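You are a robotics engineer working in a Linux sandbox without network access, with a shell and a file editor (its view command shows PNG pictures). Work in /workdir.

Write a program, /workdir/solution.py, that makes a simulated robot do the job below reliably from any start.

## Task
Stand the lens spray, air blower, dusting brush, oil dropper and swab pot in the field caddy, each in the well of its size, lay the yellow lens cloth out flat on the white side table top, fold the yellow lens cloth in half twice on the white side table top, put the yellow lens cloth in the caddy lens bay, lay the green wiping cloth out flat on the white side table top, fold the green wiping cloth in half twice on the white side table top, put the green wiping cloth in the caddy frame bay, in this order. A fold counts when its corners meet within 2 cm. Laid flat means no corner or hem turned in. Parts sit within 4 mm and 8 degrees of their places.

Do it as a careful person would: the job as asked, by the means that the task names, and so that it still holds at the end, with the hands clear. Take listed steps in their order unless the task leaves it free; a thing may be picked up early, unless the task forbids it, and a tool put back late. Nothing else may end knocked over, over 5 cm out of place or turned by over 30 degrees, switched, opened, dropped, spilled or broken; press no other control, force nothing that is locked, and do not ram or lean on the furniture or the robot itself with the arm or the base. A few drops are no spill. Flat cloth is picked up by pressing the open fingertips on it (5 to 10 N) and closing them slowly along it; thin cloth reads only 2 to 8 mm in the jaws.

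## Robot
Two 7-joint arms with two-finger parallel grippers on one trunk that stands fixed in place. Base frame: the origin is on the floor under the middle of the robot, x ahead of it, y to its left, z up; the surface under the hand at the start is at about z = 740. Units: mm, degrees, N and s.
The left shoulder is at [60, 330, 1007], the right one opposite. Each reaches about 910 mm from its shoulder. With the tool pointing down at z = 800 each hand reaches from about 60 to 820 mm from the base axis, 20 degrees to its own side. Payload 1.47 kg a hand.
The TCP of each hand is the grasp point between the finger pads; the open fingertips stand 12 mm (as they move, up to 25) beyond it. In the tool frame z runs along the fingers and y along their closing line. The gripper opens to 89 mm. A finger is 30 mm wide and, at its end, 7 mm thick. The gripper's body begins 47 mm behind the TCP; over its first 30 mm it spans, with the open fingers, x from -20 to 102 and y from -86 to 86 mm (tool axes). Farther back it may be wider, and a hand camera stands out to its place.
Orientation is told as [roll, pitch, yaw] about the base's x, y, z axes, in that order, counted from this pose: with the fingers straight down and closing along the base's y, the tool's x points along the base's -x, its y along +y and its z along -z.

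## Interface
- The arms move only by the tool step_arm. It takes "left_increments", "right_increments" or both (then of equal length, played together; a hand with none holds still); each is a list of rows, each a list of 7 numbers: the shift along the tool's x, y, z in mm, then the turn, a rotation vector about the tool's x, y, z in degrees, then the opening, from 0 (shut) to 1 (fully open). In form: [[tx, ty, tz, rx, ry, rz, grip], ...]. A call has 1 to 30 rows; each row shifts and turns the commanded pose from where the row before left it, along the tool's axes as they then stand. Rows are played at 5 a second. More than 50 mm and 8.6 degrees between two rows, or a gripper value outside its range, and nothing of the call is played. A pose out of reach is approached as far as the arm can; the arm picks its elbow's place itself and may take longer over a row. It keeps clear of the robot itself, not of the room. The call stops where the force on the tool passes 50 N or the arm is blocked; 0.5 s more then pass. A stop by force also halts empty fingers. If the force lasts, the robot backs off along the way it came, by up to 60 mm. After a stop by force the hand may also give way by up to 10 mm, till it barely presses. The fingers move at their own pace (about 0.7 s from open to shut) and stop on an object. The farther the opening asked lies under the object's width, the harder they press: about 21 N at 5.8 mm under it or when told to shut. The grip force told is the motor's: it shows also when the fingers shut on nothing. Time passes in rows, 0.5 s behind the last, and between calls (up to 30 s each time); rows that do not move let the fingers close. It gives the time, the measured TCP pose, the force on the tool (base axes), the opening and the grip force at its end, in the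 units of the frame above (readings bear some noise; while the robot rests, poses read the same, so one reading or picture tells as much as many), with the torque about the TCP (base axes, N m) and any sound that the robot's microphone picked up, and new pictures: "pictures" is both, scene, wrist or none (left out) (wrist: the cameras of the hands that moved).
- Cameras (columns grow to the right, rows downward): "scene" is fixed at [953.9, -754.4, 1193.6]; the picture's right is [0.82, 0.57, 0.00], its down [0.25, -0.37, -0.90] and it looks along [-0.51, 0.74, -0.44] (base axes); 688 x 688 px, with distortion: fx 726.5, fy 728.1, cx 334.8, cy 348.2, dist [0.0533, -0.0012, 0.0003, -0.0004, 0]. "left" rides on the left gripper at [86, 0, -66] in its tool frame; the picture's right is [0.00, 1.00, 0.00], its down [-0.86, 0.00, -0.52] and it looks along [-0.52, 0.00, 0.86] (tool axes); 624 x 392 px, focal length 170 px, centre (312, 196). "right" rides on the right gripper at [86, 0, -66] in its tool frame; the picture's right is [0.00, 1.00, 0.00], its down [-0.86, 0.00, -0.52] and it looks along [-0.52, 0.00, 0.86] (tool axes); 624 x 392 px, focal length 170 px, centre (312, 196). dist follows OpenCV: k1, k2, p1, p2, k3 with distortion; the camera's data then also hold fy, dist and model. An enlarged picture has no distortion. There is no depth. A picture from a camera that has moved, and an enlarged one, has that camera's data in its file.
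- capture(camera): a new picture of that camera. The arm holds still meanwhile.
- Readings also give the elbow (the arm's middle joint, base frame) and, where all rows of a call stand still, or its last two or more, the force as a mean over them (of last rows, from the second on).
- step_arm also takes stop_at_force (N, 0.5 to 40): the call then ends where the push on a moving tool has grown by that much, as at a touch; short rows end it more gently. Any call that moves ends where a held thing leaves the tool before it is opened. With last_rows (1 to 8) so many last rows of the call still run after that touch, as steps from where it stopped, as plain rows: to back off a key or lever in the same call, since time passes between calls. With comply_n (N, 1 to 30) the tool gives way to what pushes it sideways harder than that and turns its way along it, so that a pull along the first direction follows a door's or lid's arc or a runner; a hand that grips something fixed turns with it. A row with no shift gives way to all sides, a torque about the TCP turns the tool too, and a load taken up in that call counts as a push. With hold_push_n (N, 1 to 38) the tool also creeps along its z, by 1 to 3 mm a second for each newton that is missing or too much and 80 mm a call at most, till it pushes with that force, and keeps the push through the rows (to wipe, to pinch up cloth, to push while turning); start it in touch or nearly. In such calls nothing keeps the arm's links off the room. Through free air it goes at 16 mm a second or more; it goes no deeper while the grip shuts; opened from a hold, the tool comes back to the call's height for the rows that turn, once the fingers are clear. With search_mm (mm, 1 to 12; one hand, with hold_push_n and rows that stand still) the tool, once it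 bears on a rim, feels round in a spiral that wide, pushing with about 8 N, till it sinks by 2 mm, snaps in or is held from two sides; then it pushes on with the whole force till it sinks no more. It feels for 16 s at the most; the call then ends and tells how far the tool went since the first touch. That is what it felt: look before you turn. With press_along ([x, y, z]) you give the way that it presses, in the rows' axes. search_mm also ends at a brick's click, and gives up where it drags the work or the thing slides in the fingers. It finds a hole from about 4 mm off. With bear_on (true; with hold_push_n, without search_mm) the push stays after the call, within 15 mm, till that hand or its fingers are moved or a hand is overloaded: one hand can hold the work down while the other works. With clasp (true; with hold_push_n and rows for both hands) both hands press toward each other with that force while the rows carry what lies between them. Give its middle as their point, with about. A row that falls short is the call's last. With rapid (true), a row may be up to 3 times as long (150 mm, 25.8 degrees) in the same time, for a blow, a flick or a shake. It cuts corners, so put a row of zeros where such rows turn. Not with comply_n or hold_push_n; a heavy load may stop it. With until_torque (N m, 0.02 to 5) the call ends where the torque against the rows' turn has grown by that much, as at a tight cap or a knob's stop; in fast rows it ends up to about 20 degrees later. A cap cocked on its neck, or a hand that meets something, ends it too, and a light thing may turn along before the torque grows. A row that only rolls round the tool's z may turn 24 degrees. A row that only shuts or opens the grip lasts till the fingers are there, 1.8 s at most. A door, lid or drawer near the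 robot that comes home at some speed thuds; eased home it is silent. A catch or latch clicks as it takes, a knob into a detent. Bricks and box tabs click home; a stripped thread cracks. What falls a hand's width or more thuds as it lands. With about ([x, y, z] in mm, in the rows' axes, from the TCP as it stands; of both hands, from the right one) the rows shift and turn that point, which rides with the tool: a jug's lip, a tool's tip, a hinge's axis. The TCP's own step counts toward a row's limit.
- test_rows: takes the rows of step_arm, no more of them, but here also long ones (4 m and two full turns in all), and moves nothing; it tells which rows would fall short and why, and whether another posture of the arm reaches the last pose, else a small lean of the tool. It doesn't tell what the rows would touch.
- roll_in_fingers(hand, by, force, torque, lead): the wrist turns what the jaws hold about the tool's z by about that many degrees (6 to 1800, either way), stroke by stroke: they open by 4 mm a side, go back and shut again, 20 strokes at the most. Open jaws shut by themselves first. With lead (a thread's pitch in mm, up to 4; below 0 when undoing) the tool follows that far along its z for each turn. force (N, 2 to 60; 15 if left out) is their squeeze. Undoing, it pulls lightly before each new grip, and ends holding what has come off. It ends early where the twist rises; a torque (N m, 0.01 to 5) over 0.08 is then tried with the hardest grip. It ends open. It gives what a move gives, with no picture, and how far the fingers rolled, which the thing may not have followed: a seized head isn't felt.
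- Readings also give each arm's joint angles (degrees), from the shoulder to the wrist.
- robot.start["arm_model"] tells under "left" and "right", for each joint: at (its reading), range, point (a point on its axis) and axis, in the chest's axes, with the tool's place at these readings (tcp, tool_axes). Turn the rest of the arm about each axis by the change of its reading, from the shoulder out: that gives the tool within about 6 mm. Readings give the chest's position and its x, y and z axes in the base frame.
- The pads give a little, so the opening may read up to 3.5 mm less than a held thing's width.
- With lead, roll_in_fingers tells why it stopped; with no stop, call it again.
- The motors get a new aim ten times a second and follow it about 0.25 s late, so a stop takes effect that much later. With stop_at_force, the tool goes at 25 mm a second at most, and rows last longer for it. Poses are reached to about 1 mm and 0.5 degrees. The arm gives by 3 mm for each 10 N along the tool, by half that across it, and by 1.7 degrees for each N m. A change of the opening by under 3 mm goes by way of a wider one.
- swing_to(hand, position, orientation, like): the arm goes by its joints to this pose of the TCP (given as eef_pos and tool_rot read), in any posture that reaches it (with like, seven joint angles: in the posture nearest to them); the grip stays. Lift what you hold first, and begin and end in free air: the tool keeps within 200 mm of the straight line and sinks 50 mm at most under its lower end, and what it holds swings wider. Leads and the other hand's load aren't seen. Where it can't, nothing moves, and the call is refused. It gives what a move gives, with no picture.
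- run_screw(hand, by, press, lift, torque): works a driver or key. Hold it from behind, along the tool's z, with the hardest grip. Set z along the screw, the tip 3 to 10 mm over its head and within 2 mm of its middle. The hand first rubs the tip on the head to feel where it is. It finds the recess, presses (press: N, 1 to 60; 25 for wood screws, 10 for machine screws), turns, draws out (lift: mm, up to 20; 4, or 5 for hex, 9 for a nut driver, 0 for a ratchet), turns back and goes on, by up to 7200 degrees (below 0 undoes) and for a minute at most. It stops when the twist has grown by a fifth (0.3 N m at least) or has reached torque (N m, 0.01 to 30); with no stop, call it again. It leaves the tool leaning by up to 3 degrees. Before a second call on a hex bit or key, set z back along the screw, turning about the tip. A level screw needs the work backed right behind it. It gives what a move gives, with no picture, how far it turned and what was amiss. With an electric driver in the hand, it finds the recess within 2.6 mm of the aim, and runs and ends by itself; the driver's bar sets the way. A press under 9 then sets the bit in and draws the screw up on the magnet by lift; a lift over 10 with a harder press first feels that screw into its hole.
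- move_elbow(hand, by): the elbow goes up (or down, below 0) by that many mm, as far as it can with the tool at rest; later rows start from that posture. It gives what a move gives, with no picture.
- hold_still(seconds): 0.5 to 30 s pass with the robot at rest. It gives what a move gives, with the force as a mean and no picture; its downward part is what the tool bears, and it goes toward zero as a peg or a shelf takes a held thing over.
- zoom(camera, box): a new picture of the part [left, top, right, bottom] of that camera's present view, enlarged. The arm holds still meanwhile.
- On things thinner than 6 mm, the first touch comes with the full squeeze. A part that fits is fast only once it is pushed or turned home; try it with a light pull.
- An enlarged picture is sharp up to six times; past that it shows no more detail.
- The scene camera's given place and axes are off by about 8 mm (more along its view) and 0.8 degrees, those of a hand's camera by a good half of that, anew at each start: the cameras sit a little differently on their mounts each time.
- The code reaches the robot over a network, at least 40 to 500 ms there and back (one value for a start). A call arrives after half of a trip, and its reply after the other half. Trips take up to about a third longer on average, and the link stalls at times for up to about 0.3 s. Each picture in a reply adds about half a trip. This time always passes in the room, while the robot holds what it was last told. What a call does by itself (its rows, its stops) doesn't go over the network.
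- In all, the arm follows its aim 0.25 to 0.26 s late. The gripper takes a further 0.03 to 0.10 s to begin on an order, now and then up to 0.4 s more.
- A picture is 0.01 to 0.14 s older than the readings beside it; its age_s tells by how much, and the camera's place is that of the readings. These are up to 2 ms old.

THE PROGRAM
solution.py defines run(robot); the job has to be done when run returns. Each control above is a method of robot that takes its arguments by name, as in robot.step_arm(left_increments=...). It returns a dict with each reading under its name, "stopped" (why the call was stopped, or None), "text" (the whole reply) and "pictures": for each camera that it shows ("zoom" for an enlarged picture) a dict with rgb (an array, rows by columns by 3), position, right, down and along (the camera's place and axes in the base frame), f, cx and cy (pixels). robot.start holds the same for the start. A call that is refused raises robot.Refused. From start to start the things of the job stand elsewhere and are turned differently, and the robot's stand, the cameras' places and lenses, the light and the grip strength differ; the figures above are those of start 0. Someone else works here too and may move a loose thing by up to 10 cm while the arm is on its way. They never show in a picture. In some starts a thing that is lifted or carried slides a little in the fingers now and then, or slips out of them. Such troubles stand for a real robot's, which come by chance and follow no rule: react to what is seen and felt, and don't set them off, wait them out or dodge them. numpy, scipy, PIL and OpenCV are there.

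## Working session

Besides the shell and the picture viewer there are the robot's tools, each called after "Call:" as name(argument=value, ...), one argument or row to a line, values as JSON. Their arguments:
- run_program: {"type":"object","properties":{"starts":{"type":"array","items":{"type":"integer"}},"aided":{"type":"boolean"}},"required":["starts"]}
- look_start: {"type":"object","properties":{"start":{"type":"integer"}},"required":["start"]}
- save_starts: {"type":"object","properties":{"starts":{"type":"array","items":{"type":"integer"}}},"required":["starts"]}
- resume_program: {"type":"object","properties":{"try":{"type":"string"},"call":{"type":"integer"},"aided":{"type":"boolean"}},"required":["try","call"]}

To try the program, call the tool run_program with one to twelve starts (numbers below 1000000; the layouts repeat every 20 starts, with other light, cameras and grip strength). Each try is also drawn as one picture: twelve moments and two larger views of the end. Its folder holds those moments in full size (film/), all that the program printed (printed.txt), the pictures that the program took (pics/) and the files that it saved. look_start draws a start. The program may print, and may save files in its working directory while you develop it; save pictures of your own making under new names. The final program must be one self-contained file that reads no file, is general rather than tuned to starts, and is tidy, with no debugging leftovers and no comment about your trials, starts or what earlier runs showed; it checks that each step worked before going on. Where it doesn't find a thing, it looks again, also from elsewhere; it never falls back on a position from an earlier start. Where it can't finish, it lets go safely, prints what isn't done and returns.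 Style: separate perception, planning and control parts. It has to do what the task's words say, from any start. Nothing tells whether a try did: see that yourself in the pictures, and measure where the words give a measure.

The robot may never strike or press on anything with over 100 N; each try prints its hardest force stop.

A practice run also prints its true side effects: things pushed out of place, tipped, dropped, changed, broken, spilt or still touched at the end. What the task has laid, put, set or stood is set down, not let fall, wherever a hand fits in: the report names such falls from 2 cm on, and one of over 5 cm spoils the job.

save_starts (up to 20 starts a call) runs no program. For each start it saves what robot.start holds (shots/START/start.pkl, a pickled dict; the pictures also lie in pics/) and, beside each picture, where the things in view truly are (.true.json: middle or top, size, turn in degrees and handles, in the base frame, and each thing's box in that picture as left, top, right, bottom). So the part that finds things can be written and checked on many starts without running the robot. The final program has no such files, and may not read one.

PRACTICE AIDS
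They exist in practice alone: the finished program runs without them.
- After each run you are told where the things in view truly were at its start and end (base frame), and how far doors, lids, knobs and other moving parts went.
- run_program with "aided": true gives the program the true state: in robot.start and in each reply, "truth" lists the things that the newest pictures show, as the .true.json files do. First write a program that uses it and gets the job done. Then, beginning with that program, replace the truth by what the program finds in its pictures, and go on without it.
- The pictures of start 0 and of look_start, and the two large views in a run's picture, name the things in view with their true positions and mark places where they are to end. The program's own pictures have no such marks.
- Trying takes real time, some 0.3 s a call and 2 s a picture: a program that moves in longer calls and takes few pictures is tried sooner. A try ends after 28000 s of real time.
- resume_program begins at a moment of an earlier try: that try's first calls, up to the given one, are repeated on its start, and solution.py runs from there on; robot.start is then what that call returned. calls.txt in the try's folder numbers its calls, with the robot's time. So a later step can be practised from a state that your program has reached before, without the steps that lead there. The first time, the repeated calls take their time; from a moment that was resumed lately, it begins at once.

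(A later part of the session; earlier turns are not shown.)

```bash
cd /workdir; wc -l src/*.py dev/*.py solution.py; cat solution.py; cat /tmp/t6.py
```

```text
   158 src/a_common.py
   193 src/b_view.py
   273 src/c_things.py
    94 src/d_cloth.py
   319 src/e_plan.py
   134 src/e_plan2.py
   169 src/f_arms.py
   342 src/g_tools.py
   197 src/h_cloths.py
    50 dev/base.py
    42 dev/cal_test.py
    25 dev/cl0.py
    68 dev/cl1.py
   188 dev/cl2.py
    82 dev/ctl.py
     9 dev/ed.py
    37 dev/fake.py
    15 dev/grip_test.py
    46 dev/harness.py
    19 dev/ik.py
     9 dev/io_.py
    32 dev/items0.py
     4 dev/lib.py
    19 dev/off.py
    21 dev/prof_test.py
    20 dev/replay.py
    13 dev/sheet.py
     8 dev/show.py
    24 dev/t_cal.py
     9 dev/t_held.py
    15 dev/t_things.py
    35 dev/wells_test.py
    10 solution.py
  2679 total
import sys; sys.path.insert(0,'/workdir/dev')
from harness import *
def body(robot):
    lib.ROUNDS=1; lib.LAYS=7
    arms=Arms(robot); lookout=Lookout(arms); lookout.first_look(); ToolWork(arms,lookout).stand_in_wells()
    work=ClothWork(arms,lookout)
    for cloth in CLOTHS:
        try: work.stow(cloth)
        except Trouble as e: note('TROUBLE',e)
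def run(robot): wrapped(robot,body)
import sys; sys.path.insert(0,'/workdir/dev')
from fake import *
for n in (1,4,5,8,10,14,18):
    R=Fake(n); lib.note=(lambda *a:print(R.n,*a)) if len(sys.argv)>1 else lambda *a:None
    T=truth0(n); arms=Arms(R); lo=Lookout(arms); sc=lo.scene; tb=np.array(T['white side table top']['top'][:2]); sc.table=Frame(tb,0); sc.caddy=Frame(tb+(-22,-275),0); sc.seated=set(TOOLS)
    side={h:np.sign(arms.pose[h].heading) for h in HANDS}
    arms.go("left", pose_at((500,280), 1020, 150*side['left'])); arms.lean_left_elbow(42); lo.visit(left=pose_at((460,270),980,0),right=pose_at((440,-110),980,0))
    near=lane(sc); w=ClothWork(arms,lo)
    for c,h in zip(CLOTHS,((-143,215),(5,224))):
        sc.heaps[c]=Block(Frame(tb+h,0),0,0,0)
        seq=[poly(tb+h+np.array([[-80,20],[0,60],[70,30],[60,-50],[-20,-50]])),poly(near+np.array([[30,170],[190,110],[275,-105],[70,-30]])),
             poly(near+np.array([[55,125],[260,125],[300,80],[300,-80],[260,-125],[55,-125]])),poly(near+(115,0)+box_corners(247)),poly(near+(140,0)+box_corners((124,247))),
             poly(near+(170,9)+box_corners(124)@turned(55).T),poly(sc.caddy.to_base(c.bay)+box_corners(124))]
        def look(cloth,place):
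            by=sc.caddy.to_local(place)[1]<91; hand,other=HANDS[::-1] if by else HANDS; lo.visit(None,'none',**{hand:viewing_pose(place,290 if by else 370,0,10),other:PARK[other]}); return seq.pop(0)
        lo.cloth_outline=look; w.stow(c)
    print(n,tb,'calls',R.n,'max elbow y',round(R.maxy),len(R.warn),R.warn[:1],R.warn[-1:])
```

```bash
cd /workdir; cat src/a_common.py src/d_cloth.py src/e_plan2.py
```

```text
"""Packs the field caddy: five tools into their wells, two cloths laid flat, folded and stowed.

The file has four parts: what is known beforehand, perception, planning and control. The job
itself, which strings them together, comes last. Units are mm, degrees, N and s, in the base frame.
"""
import functools
import itertools
from collections import namedtuple

import cv2
import numpy as np
from scipy import ndimage
from scipy.optimize import least_squares, minimize
from scipy.spatial.transform import Rotation

# ======================================================================================
# Known shapes and small helpers
# ======================================================================================

HANDS = ("left", "right")
SHOULDER = {"left": np.array([60.0, 330.0, 1007.0]), "right": np.array([60.0, -330.0, 1007.0])}
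FULL_GAP = 89.0
UP = np.array([0.0, 0.0, 1.0])
TOOL_AT_ZERO = np.diag([-1.0, 1.0, -1.0])

# The hand cameras, in tool axes.
CAMERA_PLACE = np.array([86.0, 0.0, -66.0])
CAMERA_AXES = np.array([[0.0, 1.0, 0.0], [-0.856, 0.0, -0.518], [-0.518, 0.0, 0.856]]).T
CAMERA_FOCAL, PICTURE_SIZE = 170.0, np.array([624.0, 392.0])

TABLE_Z = 740.0
TABLE_SIZE = np.array([570.0, 763.0])

# The caddy, in its own frame: x along it toward the wells, heights over the table.
CADDY_SIZE = np.array([456.0, 182.0])
CADDY_FLOOR, CADDY_RIM, CADDY_WALL = 4.0, 30.0, 34.0
BAY_SIZE = np.array([162.0, 176.0])

# profile: (height, radius) from the foot up; paint: (up to this height, colour);
# well: its middle in the caddy; hold: height of the TCP and how far it stays behind the axis;
# width: between the jaws; balance: the height at which it is taken when it has fallen over.
Tool = namedtuple("Tool", "name profile paint well well_radius hold width balance")
TOOLS = (
    Tool("lens spray", ((0, 16), (67, 16), (75, 9.5), (85, 9.5), (85.1, 6.5), (99, 6.5)),
         ((28, "white"), (58, "sky"), (99, "white")), (128.0, 0.0), 17.0, (62.0, 8.0), 32.0, 45.0),
    Tool("air blower", ((0, 19), (28, 19), (44, 22), (56, 22), (70, 17), (78, 6), (118, 2)),
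         ((78, "red"), (118, "dark")), (192.0, 43.0), 20.0, (62.0, 8.0), 44.0, 48.0),
    Tool("dusting brush", ((0, 12), (58, 12), (82, 14.5), (88, 10), (90, 4)),
         ((46, "tan"), (58, "white"), (90, "dark")), (128.0, 60.0), 13.0, (59.0, 14.0), 24.0, 40.0),
    Tool("oil dropper", ((0, 8), (42, 8), (45, 5), (54, 5), (54.1, 2.5), (64, 1.6)),
         ((45, "orange"), (64, "dark")), (128.0, -60.0), 9.0, (58.0, 3.0), 16.0, 34.0),
    Tool("swab pot", ((0, 24), (68, 24), (68.1, 25), (80, 25)),
         ((68, "blue"), (80, "white")), (192.0, -43.0), 25.0, (75.0, 5.0), 50.0, 45.0),
)

Cloth = namedtuple("Cloth", "name colour bay")
CLOTHS = (Cloth("yellow lens cloth", "yellow", (-144.0, 0.0)),
          Cloth("green wiping cloth", "green", (21.0, 0.0)))

# A hand's pose: the TCP, the bearing of its camera side, and the fingers' lean toward that side.
Pose = namedtuple("Pose", "pos heading tilt")


class Trouble(Exception):
    """A step cannot be finished."""


def pose_at(xy, z, heading, tilt=0.0):
    return Pose(np.array([xy[0], xy[1], z], float), float(heading), float(tilt))


def raised(pose, z):
    return pose_at(pose.pos, z, pose.heading, pose.tilt)


def shifted_by(pose, shift):
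    return pose_at(pose.pos[:2] + shift, pose.pos[2], pose.heading, pose.tilt)


def wrap(angle):
    return (angle + 180.0) % 360.0 - 180.0


def toward(angle):
    return np.array([np.cos(np.radians(angle)), np.sin(np.radians(angle))])


def bearing(vector):
    return float(np.degrees(np.arctan2(vector[1], vector[0])))


def turned(angle):
    """The matrix of a turn in the table's plane."""
    c, s = toward(angle)
    return np.array([[c, -s], [s, c]])


def length(vector):
    return np.linalg.norm(vector, axis=-1)


def unit(vector):
    return vector / np.maximum(length(vector), 1e-9)[..., None]


def at_height(xy, z):
    xy = np.asarray(xy, float)[..., :2]
    return np.concatenate([xy, np.full(xy.shape[:-1] + (1,), float(z))], axis=-1)


def box_corners(size):
    return np.array([[1, 1], [-1, 1], [-1, -1], [1, -1]]) * np.asarray(size, float) / 2


def tool_axes(heading, tilt):
    spin = Rotation.from_euler("ZY", [heading, -tilt], degrees=True).as_matrix()
    return spin @ np.diag([1.0, -1.0, -1.0])


def read_pose(reply, hand):
    """The measured TCP and tool axes of a hand."""
    spin = Rotation.from_euler("xyz", reply[hand + "_tool_rot"], degrees=True).as_matrix()
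    return np.array(reply[hand + "_eef_pos"], float), spin @ TOOL_AT_ZERO


def fingertip(gap):
    """How far the fingertips stand beyond the TCP at this opening."""
    return float(np.sqrt(55.0 ** 2 - (gap / 2 - 9.0) ** 2) - 30.0)


def gripper_boxes(gap):
    """The gripper as boxes (low corner, high corner) in tool axes; the first four are fingers."""
    half, tip = gap / 2, fingertip(gap)
    boxes = []
    for x, y0, y1, z0, z1 in ((15, half, half + 7, tip - 10, tip),
                              (16, half, half + 14, tip - 42, tip - 10),
                              (16, half - 3, half + 34, tip - 72, tip - 40),
                              (8, 0, half + 42, -100, tip - 60)):
        boxes += [((-x, y0, z0), (x, y1, z1)), ((-x, -y1, z0), (x, -y0, z1))]
    boxes += [((-22, -54, -80), (22, 54, -47)), ((-38, -54, -150), (38, 54, -80)),
              ((-60, -22, -122), (-30, 22, -78)), ((70, -16, -100), (108, 16, -62)),
              ((-45, -45, -260), (45, 45, -150))]
    return np.array(boxes, float)


class Frame:
    """A place and turn in the table's plane."""

    def __init__(self, origin, angle):
        self.origin, self.angle = np.array(origin, float), float(angle)

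    def to_base(self, local):
        return self.origin + np.asarray(local, float) @ turned(self.angle).T

    def to_local(self, xy):
        return (np.asarray(xy, float)[..., :2] - self.origin) @ turned(self.angle)




# ======================================================================================
# Perception: the cloths
# ======================================================================================

CLOTH_SIDE = 247.0

# A point that juts out of an outline, and how much (0 to 1) it looks like a corner of the cloth.
Tip = namedtuple("Tip", "place sharpness")


class Outline:
    """The shape that a cloth shows from above, on a grid of 1 mm that begins at `origin`."""

    def __init__(self, contour, shape, origin):
        self.mask = cv2.drawContours(np.zeros(shape, np.uint8), [contour], 0, 1, -1)
        self.origin, self.rim = origin, contour[:, 0, ::-1] + origin
        self.points = np.argwhere(self.mask) + origin
        self.middle, self.area = self.points.mean(axis=0), len(self.points)
        self._depths = cv2.distanceTransform(self.mask, cv2.DIST_L2, 5)
        box = cv2.minAreaRect(self.rim.astype(np.float32))
        self.box, self.size = cv2.boxPoints(box).astype(float), np.sort(box[1])

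    def _at(self, image, points):
        cells = np.moveaxis(np.asarray(points) - self.origin, -1, 0)
        return ndimage.map_coordinates(image, cells, order=1)

    def depth(self, points):
        """How far inside the outline each point lies."""
        return self._at(self._depths, points)

    def openings(self, radius):
        """The outline's inner angle at each point of its rim, judged within this radius."""
        disc = (length(plane_grid((-radius,) * 2, (radius + 1,) * 2, 1.0, 0.0)) <= radius) * 1.0
        return 360 * self._at(cv2.filter2D(self.mask.astype(np.float32), -1, disc / disc.sum()), self.rim)

    def tips(self):
        near, far = self.openings(16), self.openings(36)
        jutting, tips = 165.0 - (near + far) / 2, []
        while jutting.max() > 0 and len(tips) < 10:
            index = jutting.argmax()
            blunt = max(near[index] - 8, far[index])
            tips.append(Tip(self.rim[index], float(1 / (1 + np.exp((blunt - 110) / 6)))))
            jutting[length(self.rim - self.rim[index]) < 40] = 0.0
        return tips

    def corner_gaps(self):
        """How far the outline stays from each corner of the rectangle round it."""
        return length(self.rim[:, None] - self.box).min(axis=0)

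    def edge_middles(self):
        return (self.box + np.roll(self.box, 1, axis=0)) / 2

    def is_flat(self):
        return (self.size[0] > CLOTH_SIDE - 8 and self.area > 0.955 * CLOTH_SIDE ** 2
                and self.corner_gaps().max() < 14)

    def is_halved(self):
        return (abs(self.size - (CLOTH_SIDE / 2, CLOTH_SIDE)).max() < 14
                and self.area > 0.92 * self.size.prod())

    def is_quartered(self):
        return abs(self.size - CLOTH_SIDE / 2).max() < 22 and self.area > 0.8 * self.size.prod()


def over_table(table, points, margin):
    return (abs(table.to_local(points)) < TABLE_SIZE / 2 - margin).all(axis=-1)


def find_cloth(views, cloth, table):
    """Roughly where a cloth lies on the table, as its middle and radius, or None."""
    points = table_grid(table, TABLE_Z + 10)
    seen = sum(view.sample(view.free, points) for view in views)
    votes = sum(view.sample(view.paint(cloth.colour) * view.free, points) for view in views)
    labels, count = ndimage.label(votes > 0.5 * np.maximum(seen, 1.0))
    patch = max((points[labels == label, :2] for label in range(1, count + 1)), key=len, default=[])
    if len(patch) < 120:
        return None
    return patch.mean(axis=0), float(np.percentile(length(patch - patch.mean(axis=0)), 90))


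def find_outline(view, cloth, table, z):
    """A cloth's outline in a view from above, and whether all of it shows. None if none of it does."""
    grid = plane_grid(view.place[:2] - 330, view.place[:2] + 330, 1.0, z)
    mask = (view.sample(view.paint(cloth.colour), grid) > 0.5) & over_table(table, grid, -20)
    mask = cv2.morphologyEx(mask.astype(np.uint8), cv2.MORPH_CLOSE, np.ones((3, 3)))
    contours, _ = cv2.findContours(mask, cv2.RETR_EXTERNAL, cv2.CHAIN_APPROX_NONE)
    contour = max(contours, key=cv2.contourArea, default=None)
    if contour is None or cv2.contourArea(contour) < 2000:
        return None, False
    shown = cv2.erode((view.sample(view.free, grid) > 0.99).astype(np.uint8), np.ones((7, 7)))
    whole = bool(shown[contour[:, 0, 1], contour[:, 0, 0]].all())
    return Outline(contour, mask.shape, grid[0, 0, :2]), whole


# ======================================================================================
# Planning: the cloths' ways
# ======================================================================================

PINCH_Z = 772.0   # the TCP's height with nearly shut fingertips just over the table
CORNER_GAP = 26.0

# Where a hand pinches: its pose, the jaws' gap, and the way toward the finger that stays in place.
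Pinch = namedtuple("Pinch", "pose gap anchor")


def lane(scene):
    """The near end of the free strip beside the caddy, along which the cloths are laid."""
    near_edge = scene.table.origin[0] - TABLE_SIZE[0] / 2
    caddy_side = scene.caddy.to_base(box_corners(CADDY_SIZE))[:, 1].max()
    return np.array([max(near_edge + 30, 310), caddy_side + 162])


def within_reach(hand, pose, tilts=(0, 10, 20, 30, 40)):
    """The pose, tilted by as little more as brings it within reach, or None."""
    trials = (pose._replace(tilt=pose.tilt + tilt) for tilt in tilts)
    return next((trial for trial in trials if reach_margin(hand, trial) > 8), None)


def pinch_near(hand, outline, tip, line, heading, margin, scene):
    """The pinch nearest to a tip that has both fingertips on the cloth, the inner one along `line`
    from the outer one. None if the hand can't get there."""
    finger = (CORNER_GAP / 2 + 3.5) * toward(line)
    spots = outline.points[length(outline.points - tip) < 70]
    spots = spots[(np.minimum(outline.depth(spots + finger), outline.depth(spots - finger)) >= margin)
                  & over_table(scene.table, spots, 25)]
    if not len(spots):
        return None
    spot = spots[length(spots - tip).argmin()]
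    if spot[1] > scene.table.origin[1] + TABLE_SIZE[1] / 2 - 95:
        return None
    in_caddy = (abs(scene.caddy.to_local(spot)) < CADDY_SIZE / 2).all()
    pose = pose_at(spot, PINCH_Z + CADDY_FLOOR * in_caddy, heading)
    pose = within_reach(hand, pose, (0, 10, 20))
    if pose is None or clearance(pose, CORNER_GAP, scene.blocks()) < 6:
        return None
    return Pinch(pose, CORNER_GAP, toward(line))


def pair_worth(outline, a, b, trailing):
    """How likely two tips are neighbouring corners, or will at least lay some bare."""
    span = length(a.place - b.place)
    across = (outline.points[::7] - a.place) @ turned(90) @ unit(b.place - a.place)
    beyond = min((across > 8).mean(), (across < -8).mean())
    side_long = np.exp(-((span - CLOTH_SIDE + 5) / 22) ** 2)
    behind = unit((a.place + b.place) / 2 - outline.middle) @ trailing
    return (a.sharpness + b.sharpness + 2 * a.sharpness * b.sharpness * side_long
            + min(span, CLOTH_SIDE) / 100 - 1.5 * (span > CLOTH_SIDE + 22) - 2 * beyond + 0.6 * behind)


def plan_pair(outline, scene, trailing, luck):
    """A Pinch for each hand, at the two tips by which the cloth is best hung out, or None."""
    choices = []
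    for left, right in itertools.permutations(outline.tips(), 2):
        turn = abs(wrap(bearing(left.place - right.place) - 90))
        if turn < 95 and length(left.place - right.place) > 170:
            choices.append((pair_worth(outline, left, right, trailing) - turn / 120 + luck(),
                            left.place, right.place))
    margin = 9 if outline.area > 0.45 * CLOTH_SIDE ** 2 else 13
    for worth, left, right in sorted(choices, key=lambda choice: -choice[0]):
        heading = wrap(bearing(left - right) - 90)
        pinches = {"left": pinch_near("left", outline, left, heading - 90, heading, margin, scene),
                   "right": pinch_near("right", outline, right, heading + 90, heading, margin, scene)}
        if all(pinches.values()) and length(pinches["left"].pose.pos - pinches["right"].pose.pos) > 130:
            note('  pair', left, right, worth)
            return pinches
    return None


def plan_single(outline, scene, luck):
    """A Pinch for one hand, at a tip of the cloth if one can be got at, else farther in, or None."""
    tips = sorted(outline.tips(), key=lambda tip: -tip.sharpness - luck())
    inner = outline.points[::max(outline.area // 12, 1)]
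    for place in [tip.place for tip in tips] + sorted(inner, key=lambda _: luck()):
        for hand, turn in itertools.product(HANDS, (0, 45, -45, 90)):
            line = bearing(outline.middle - place) + turn
            pinch = pinch_near(hand, outline, place, line, easy_heading(hand, place, line + 90, 180),
                               13, scene)
            if pinch is not None:
                note('  single', hand, place)
                return {hand: pinch}
    return None


def carried(poses, middle, z, turn=0.0, span=None):
    """The poses of hands that hold a cloth, moved together to have their middle there, turned, and
    set this far apart."""
    centre = np.mean([pose.pos[:2] for pose in poses.values()], axis=0)
    moved = {}
    for hand, pose in poses.items():
        arm = turned(turn) @ (pose.pos[:2] - centre)
        goal = pose_at(middle + (arm if span is None else unit(arm) * span / 2), z, pose.heading + turn)
        moved[hand] = within_reach(hand, goal) or goal._replace(tilt=40.0)
    return moved


def plan_halving(outline):
    """Pinches at the middles of a flat cloth's left and right edges."""
    middles = outline.edge_middles()
    left, right = middles[middles[:, 1].argmax()], middles[middles[:, 1].argmin()]
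    inward, heading = 14.0 * unit(right - left), bearing(left - right)
    return {"left": Pinch(pose_at(left + inward, PINCH_Z, heading), 34.0, np.zeros(2)),
            "right": Pinch(pose_at(right - inward, PINCH_Z, heading), 34.0, np.zeros(2))}


def plan_quartering(outline):
    """The pinch at the middle of a halved cloth's fold, which lies on its far side."""
    middles = outline.edge_middles()
    fold, inward = middles[middles[:, 0].argmax()], unit(outline.box.mean(axis=0) - middles[middles[:, 0].argmax()])
    return {"right": Pinch(pose_at(fold + 16 * inward, PINCH_Z, bearing(-inward)), 40.0, np.zeros(2))}


def plan_lifting(outline, skew=37.0):
    """The grasp round a quartered cloth's far corner, where its two folds meet, and the way from there
    to its loose corners. Jaws set askew like this keep the layers from shifting."""
    index = outline.box[:, 0].argmax()
    apex = outline.rim[length(outline.rim - outline.box[index]).argmin()]
    diagonal = unit(outline.box[index - 2] - outline.box[index])
    inward = turned(-skew) @ diagonal
    pose = pose_at(apex + 16 * turned(90) @ inward, PINCH_Z - 3, bearing(inward) - 90)
    pose = pose._replace(heading=easy_heading("right", apex, pose.heading))
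    return {"right": Pinch(pose, 40.0, inward)}, diagonal


def sloping_run(end, way, heading, tilt, stations):
    """The poses of a hand that lays what hangs from it, at (distance before the end, height)."""
    return [pose_at(end - before * toward(way), z, heading, tilt) for before, z in stations]
```

```bash
cd /workdir; cat src/h_cloths.py
```

```text
# ======================================================================================
# Control: laying out, folding and stowing the cloths
# ======================================================================================

class ClothWork:
    """Every move hangs a cloth from the fingers and lays it down along a slope, so that it trails flat."""

    def __init__(self, arms, lookout):
        self.arms, self.lookout, self.scene = arms, lookout, lookout.scene
        self.random = np.random.default_rng(0)
        self.place = self.trailing = None

    def stow(self, cloth):
        """Lays a cloth flat, folds it twice and puts it in its bay; begins anew where a step miscarries."""
        self.place, self.trailing = self.scene.heaps.pop(cloth).frame.origin, np.zeros(2)
        outline = self.look(cloth)
        for _ in range(ROUNDS):
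            outline = self.lay_flat(cloth, outline)
            for step, worked in ((self.halve, Outline.is_halved), (self.quarter, Outline.is_quartered),
                                 (self.put_in_bay, lambda seen: self.in_bay(cloth, seen))):
                outline, done = self.attempt(cloth, step, outline)
                note('STEP', step.__name__, done, worked(outline))
                if not (done and worked(outline)):
                    break
            else:
                return
        raise Trouble(f"the {cloth.name} did not keep its folds")

    def look(self, cloth):
        outline = self.lookout.cloth_outline(cloth, self.place)
        self.place = outline.middle
        note('SEEN', cloth.colour, outline.area, outline.size, outline.corner_gaps(), true_state(cloth))
        return outline

    def attempt(self, cloth, step, outline):
        """Does a step, again if its pinch came up empty. Gives the new outline and whether it was done."""
        for _ in range(3):
            done = step(cloth, outline)
            outline = self.look(cloth)
            if done:
                break
        return outline, done

    def lay_flat(self, cloth, outline):
        for count in range(LAYS):
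            if count and outline.is_flat():
                return outline

            def luck():
                return self.random.uniform(0.0, 0.01 + 0.4 * max(count - 3, 0))

            pair = plan_pair(outline, self.scene, self.trailing, luck)
            pinches = pair or plan_single(outline, self.scene, luck)
            if pinches is None:
                raise Trouble(f"the {cloth.name} lies out of reach")
            if self.pinch(pinches):
                (self.hang_out if pair else self.draw_out)(outline, list(pinches))
            outline = self.look(cloth)
        raise Trouble(f"the {cloth.name} could not be laid flat")

    def held(self, hands):
        return {hand: self.arms.pose[hand] for hand in hands}

    def move(self, *keys, **options):
        """Takes the hands through these sets of poses, and on to the last if the cloth slips on the way."""
        routes = {hand: [key[hand] for key in keys] for hand in keys[0]}
        for _ in range(3):
            stopped = self.arms.follow(routes, eased=True, **options)
            if not stopped or "left the tool" not in stopped:
                return
            routes = {hand: route[-1:] for hand, route in routes.items()}

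    def pinch(self, pinches, push=7.0):
        """Gathers cloth between the fingers. False, and up again, unless each hand has got some."""
        arms, gap = self.arms, next(iter(pinches.values())).gap
        if len(pinches) == 1:
            self.lookout.free_hand(*pinches)
        arms.follow({hand: [arms.lifted(hand, 900), raised(pinch.pose, 900), raised(pinch.pose, 810)]
                     for hand, pinch in pinches.items()}, gap=gap)
        arms.follow({hand: [pinch.pose] for hand, pinch in pinches.items()}, step=20, rest=1)
        if all(arms.reached(hand, pinch.pose) for hand, pinch in pinches.items()):
            pressing = {"hold_push_n": push} if push else {}
            if push:
                arms.set_gaps(pinches, gap, 3, **pressing)
            gaps = [*np.linspace(gap, 8, int(gap / 5) + 1)[1:], 0.0, 0.0, 0.0, 0.0]
            arms.play({hand: [(shifted_by(arms.pose[hand], pinch.anchor * (gap - max(each, 2)) / 2), each)
                              for each in gaps] for hand, pinch in pinches.items()}, **pressing)
            note('  pinched', [(arms.opening(hand), arms.position(hand)) for hand in pinches])
            if all(arms.opening(hand) > 0.5 for hand in pinches):
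                return True
            self.release(pinches, gap)
        note('  not pinched', [arms.position(hand) - pinch.pose.pos for hand, pinch in pinches.items()])
        return False

    def release(self, hands, gap, spread=0.0):
        """Opens the fingers and lifts them. With spread 1, only the outer fingers of two hands move."""
        arms, poses = self.arms, self.held(hands)
        middle = np.mean([pose.pos[:2] for pose in poses.values()], axis=0)
        note('  release', [(arms.opening(hand), arms.position(hand)) for hand in hands])
        arms.play({hand: [(shifted_by(pose, spread * unit(pose.pos[:2] - middle) * each / 2), each)
                          for each in (gap / 3, gap * 2 / 3, gap, gap)] for hand, pose in poses.items()})
        arms.follow({hand: [raised(arms.pose[hand], arms.pose[hand].pos[2] + 50)] for hand in hands}, step=25)

    def draw_out(self, outline, hands):
        """Lifts a heap by one point and lays it at a slant across the lane."""
        hand, near = hands[0], lane(self.scene)
        start, end = near + (((20, 190), (270, -100)) if hand == "left" else ((20, -100), (270, 60)))
        poses = self.held(hands)
        here = poses[hand].pos[:2]
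        while reach_margin(hand, pose_at(end, PINCH_Z, bearing(end - SHOULDER[hand][:2]))) < 10:
            end = end + 10 * unit(start - end)
        turn = easy_heading(hand, end, bearing(end - start) + 90, 180) - poses[hand].heading
        self.move(carried(poses, (here + outline.middle) / 2, 900),
                  carried(poses, (outline.middle + start) / 2, 1060, turn / 2),
                  carried(poses, start, 1130, turn), rest=1)
        self.move(carried(poses, start + 0.1 * (end - start), 1090, turn),
                  carried(poses, end + 0.1 * (start - end), 790, turn), carried(poses, end, PINCH_Z, turn))
        self.release(hands, CORNER_GAP)
        self.place, self.trailing = (start + end) / 2, unit(start - end)

    def hang_out(self, outline, hands):
        """Lifts a cloth by two points, draws the edge between them taut and lays it along the lane."""
        arms, poses = self.arms, self.held(hands)
        left, right = (poses[hand].pos[:2] for hand in HANDS)
        middle, turn = (left + right) / 2, wrap(90 - bearing(left - right))
        way = np.array([-np.sign((turned(turn) @ (outline.middle - middle))[0]), 0.0])
        start, end = (lane(self.scene) + (147.5, 0) + 147.5 * side * way for side in (-1, 1))
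        self.move(carried(poses, (middle + outline.middle) / 2, 880, 0.2 * turn),
                  carried(poses, middle + 0.7 * (start - middle), 1020, 0.7 * turn),
                  carried(poses, start, 1040, turn), rest=2)
        taut = carried(poses, start, 1040, turn, max(270, length(left - right)))
        arms.follow({hand: [pose] for hand, pose in taut.items()}, step=3, stop_at_force=2.0)
        span = length((arms.position("left") - arms.position("right"))[:2]) - 6
        note('  span', length(left - right), span, turn, way)
        end += (0, max(span / 2 - 120, 0))
        self.move(*(carried(poses, place, z, turn, span) for place, z in
                    ((start + 10 * way, 995), (end - 50 * way, 785), (end, PINCH_Z - 2))))
        self.release(hands, CORNER_GAP, spread=1.0)
        self.place, self.trailing = end - 115 * way, -way

    def halve(self, cloth, outline):
        """Lifts the cloth by its middle line, so that its halves hang together, and lays it down."""
        if not self.pinch(plan_halving(outline)):
            return False
        poses, end = self.held(HANDS), lane(self.scene) + (200, 0)
        left, right = (poses[hand].pos[:2] for hand in HANDS)
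        middle, turn = (left + right) / 2, wrap(90 - bearing(left - right))
        self.move(carried(poses, middle, 850), carried(poses, (middle + end - (160, 0)) / 2, 900, turn / 2),
                  carried(poses, end - (160, 0), 900, turn), step=30, rest=2)
        self.move(*(carried(poses, end - (before, 0), z, turn) for before, z in
                    ((140, 868), (40, 785), (0, PINCH_Z - 2))), step=30)
        self.release(HANDS, 20.0)
        self.place, self.trailing = end - (60, 0), np.array([-1.0, 0.0])
        return True

    def quarter(self, cloth, outline):
        """Lifts the halved cloth by the middle of its fold and lays it down with its corners trailing."""
        if not self.pinch(plan_quartering(outline), push=8.0):
            return False
        pose, end = self.arms.pose["right"], lane(self.scene) + (235, 0)
        inward = -toward(pose.heading)
        run = sloping_run(end, 0, 90, 45, ((225, 935), (200, 918), (150, 897), (30, 785), (0, 774)))
        self.glide(pose_at(pose.pos[:2] + 10 * inward, 850, pose.heading, 13),
                   pose_at(pose.pos[:2] + 40 * inward, 940, 0.7 * pose.heading + 27, 36), run[0], rest=1)
        self.glide(*run[1:], step=35)
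        self.release(["right"], 20.0)
        self.place = end - (64, 0)
        return True

    def put_in_bay(self, cloth, outline):
        """Lifts the quartered cloth by its folded corner and lays it along the diagonal of its bay."""
        pinches, diagonal = plan_lifting(outline, SKEW)
        if not self.pinch(pinches, push=0.0):
            return False
        pose, caddy = self.arms.pose["right"], self.scene.caddy
        way = caddy.angle - 47
        run = sloping_run(caddy.to_base(cloth.bay) + 62 * toward(way), way, way + 90, BAY_TILT,
                          ((225, 960), (200, 925), (150, 903), (20, 790), (0, 778)))
        note('  bay room', clearance(run[-1], 16, self.scene.blocks()))
        self.glide(pose_at(pose.pos[:2] + 40 * diagonal, 850, pose.heading, 0.6 * BAY_TILT),
                   pose_at(pose.pos[:2] + 100 * diagonal, 960, (pose.heading + way + 90) / 2, BAY_TILT), run[0], rest=1)
        self.glide(*run[1:], step=30)
        self.release(["right"], 16.0)
        self.place = caddy.to_base(cloth.bay)
        return True

    def glide(self, *poses, **options):
        self.move(*({"right": pose} for pose in poses), **options)

    def in_bay(self, cloth, outline):
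        inside = abs(self.scene.caddy.to_local(outline.rim) - cloth.bay) < BAY_SIZE / 2 + 6
        return bool(inside.all()) and outline.is_quartered()


ROUNDS, LAYS, SKEW, BAY_TILT = 4, 12, 37.0, 35.0
```

```bash
cd /workdir; cat src/f_arms.py
```

```text
# ======================================================================================
# Control: the arms
# ======================================================================================

ROW_SHIFT, ROW_TURN, ROWS_A_CALL = 48.0, 8.3, 30
LEFT_LEAN = (22.0, 62.0)  # keeps the left elbow away from the wall beside the table


class Arms:
    """Moves the hands from Pose to Pose and takes their cameras' pictures."""

    def __init__(self, robot):
        self.robot, self.reply = robot, robot.start
        self.left_arm = ArmModel(robot.start, "left")
        self.mounts = {hand: np.zeros(6) for hand in HANDS}
        self.gap = {hand: FULL_GAP for hand in HANDS}
        self.aim, self.pose = {}, {}
        for hand in HANDS:
            self._take_reading(hand)

    def _take_reading(self, hand):
        """Goes on from where the hand is measured to be. The wrist joint tells the heading's lap."""
        pos, axes = self.aim[hand] = read_pose(self.reply, hand)
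        wrist = self.reply[hand + "_joint angles"][6] * (1 if hand == "left" else -1)
        about = bearing(pos - SHOULDER[hand]) + wrist
        heading = about + wrap(bearing(axes[:, 1]) + 90.0 - about)
        self.pose[hand] = Pose(pos, heading, float(np.degrees(np.arctan2(axes[2, 0], -axes[2, 2]))))

    def _follow_reading(self, hand):
        """Keeps the believed command near the readings, so that small misses don't add up."""
        (pos, axes), (read_pos, read_axes) = self.aim[hand], read_pose(self.reply, hand)
        turn = Rotation.from_matrix(axes.T @ read_axes).as_rotvec()
        if length(read_pos - pos) > 8.0 or length(turn) > np.radians(3.0):
            self._take_reading(hand)
        else:
            self.aim[hand] = (pos + 0.25 * (read_pos - pos),
                              axes @ Rotation.from_rotvec(0.25 * turn).as_matrix())

    def position(self, hand):
        return np.array(self.reply[hand + "_eef_pos"], float)

    def lifted(self, hand, z):
        """The hand's present pose, raised to this height if it is lower."""
        return raised(self.pose[hand], max(self.pose[hand].pos[2], z))

    def force(self, hand):
        return np.array(self.reply[hand + "_force"], float)

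    def opening(self, hand):
        return float(self.reply[hand + "_finger_gap"])

    def play(self, tracks, **options):
        """Plays equally long lists of (Pose, gap), one for each hand. Gives the reason of a stop, if any."""
        while any(tracks.values()):
            count, rows = ROWS_A_CALL, {}
            if "left" in tracks:
                count = self._mind_left_elbow([pose for pose, _ in tracks["left"][:count]])
            for hand, track in tracks.items():
                pos, axes = self.aim[hand]
                rows[hand + "_increments"] = []
                for pose, gap in track[:count]:
                    shift = axes.T @ (pose.pos - pos)
                    turn = Rotation.from_matrix(axes.T @ tool_axes(pose.heading, pose.tilt))
                    turn = turn.as_rotvec(degrees=True)
                    shift *= min(1.0, ROW_SHIFT / max(length(shift), 1e-9))
                    turn *= min(1.0, ROW_TURN / max(length(turn), 1e-9))
                    rows[hand + "_increments"].append(np.r_[shift, turn, gap / FULL_GAP].tolist())
                    pos = pos + axes @ shift
                    axes = axes @ Rotation.from_rotvec(turn, degrees=True).as_matrix()
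                self.aim[hand], self.pose[hand], self.gap[hand] = (pos, axes), pose, gap
            self.reply = self.robot.step_arm(**rows, **options)
            for hand in tracks:
                if self.reply["stopped"] or "hold_push_n" in options:
                    self._take_reading(hand)
                else:
                    self._follow_reading(hand)
            if self.reply["stopped"]:
                return self.reply["stopped"]
            tracks = {hand: track[count:] for hand, track in tracks.items()}
        return None

    def follow(self, routes, gap=None, step=44.0, eased=False, rest=0, **options):
        """Takes each hand through its list of poses, in step with the other one."""
        keys = np.array([[np.r_[pose.pos, pose.heading, pose.tilt] for pose in (self.pose[hand], *route)]
                         for hand, route in routes.items()])
        legs = np.diff(keys, axis=1)
        effort = np.maximum(length(legs[..., :3]) / step, length(legs[..., 3:]) / 7.8).max(axis=0)
        if eased:
            marks = np.r_[0.0, np.cumsum(effort + 1e-6)]
            count = int(np.ceil(marks[-1] * np.pi / 2))
            times = marks[-1] * (1 - np.cos(np.pi * np.arange(1, count + 1) / count)) / 2
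        else:
            marks = np.r_[0.0, np.cumsum(np.maximum(np.ceil(effort), 1))]
            times = np.arange(1, marks[-1] + 1)
        times = np.r_[times, [marks[-1]] * rest]
        tracks = {}
        for hand, key in zip(routes, keys):
            states = np.array([np.interp(times, marks, column) for column in key.T]).T
            opening = self.gap[hand] if gap is None else gap
            tracks[hand] = [(Pose(state[:3], state[3], state[4]), opening) for state in states]
        return self.play(tracks, **options)

    def go(self, hand, *poses, **options):
        return self.follow({hand: poses}, **options)

    def set_gaps(self, hands, gap, rows=1, **options):
        """Opens or shuts the fingers evenly over so many rows."""
        return self.play({hand: [(self.pose[hand], float(value))
                                 for value in np.linspace(self.gap[hand], gap, rows + 1)[1:]]
                          for hand in hands}, **options)

    def reached(self, hand, pose, within=6.0):
        return length(self.position(hand) - pose.pos) < within

    def _mind_left_elbow(self, poses):
        """Sets the left elbow so that it keeps its lean; gives for how many of these poses it will."""
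        low, high = LEFT_LEAN
        for may_set in (True, False):
            leans = self.left_arm.leans_along(np.array(self.reply["left_joint angles"]), poses)
            strays = (leans < min(low, leans[0] - 3)) | (leans > max(high, leans[0] + 3))
            if not strays.any():
                return len(poses)
            if may_set:
                self.lean_left_elbow(np.clip(leans[0] + (low + high - leans.min() - leans.max()) / 2,
                                             low + 3, high - 3))
        return max(int(strays.argmax()) - 1, 2)

    def lean_left_elbow(self, goal):
        angles = np.array(self.reply["left_joint angles"])
        lean, wanted = self.left_arm.lean(angles), self.left_arm.with_lean(angles, goal)
        note('  lean', lean, goal, self.left_arm.lean(wanted))
        if lean < 10:
            self._swing("left", wanted)
        elif abs(lean - self.left_arm.lean(wanted)) > 4:
            elbows = [self.left_arm.links(each)[0][3] for each in (angles, wanted)]
            self.reply = self.robot.move_elbow(hand="left", by=float(elbows[1][2] - elbows[0][2]))

    def untwist_right_arm(self):
        """Brings the right arm back to its plain posture if it has wound itself up. Needs free air."""
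        angles, pose = self.reply["right_joint angles"], self.pose["right"]
        ahead = bearing(pose.pos - SHOULDER["right"])
        if max(abs(angles[0] - ahead), abs(angles[2]), abs(angles[4])) > 80:
            note('  untwist', np.array(angles))
            self._swing("right", np.array([ahead, 10, 0, 105, 0, 70, ahead - pose.heading]))

    def _swing(self, hand, like):
        try:
            self.reply = self.robot.swing_to(hand=hand, position=self.reply[hand + "_eef_pos"],
                                             orientation=self.reply[hand + "_tool_rot"],
                                             like=like.tolist())
        except self.robot.Refused:
            return
        self._take_reading(hand)

    def views(self):
        """The hand pictures that came with the last reply."""
        return [View(picture, hand, self.reply, self.mounts)
                for hand, picture in self.reply["pictures"].items() if hand in HANDS]

    def look(self, hand, points=None):
        """A new picture of a hand's camera, enlarged to frame the points if any are given."""
        if points is None:
            picture = self.robot.capture(camera=hand)["pictures"][hand]
        else:
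            box = framing_box(*read_pose(self.reply, hand), points)
            picture = self.robot.zoom(camera=hand, box=box)["pictures"]["zoom"]
        return View(picture, hand, self.reply, self.mounts)
```

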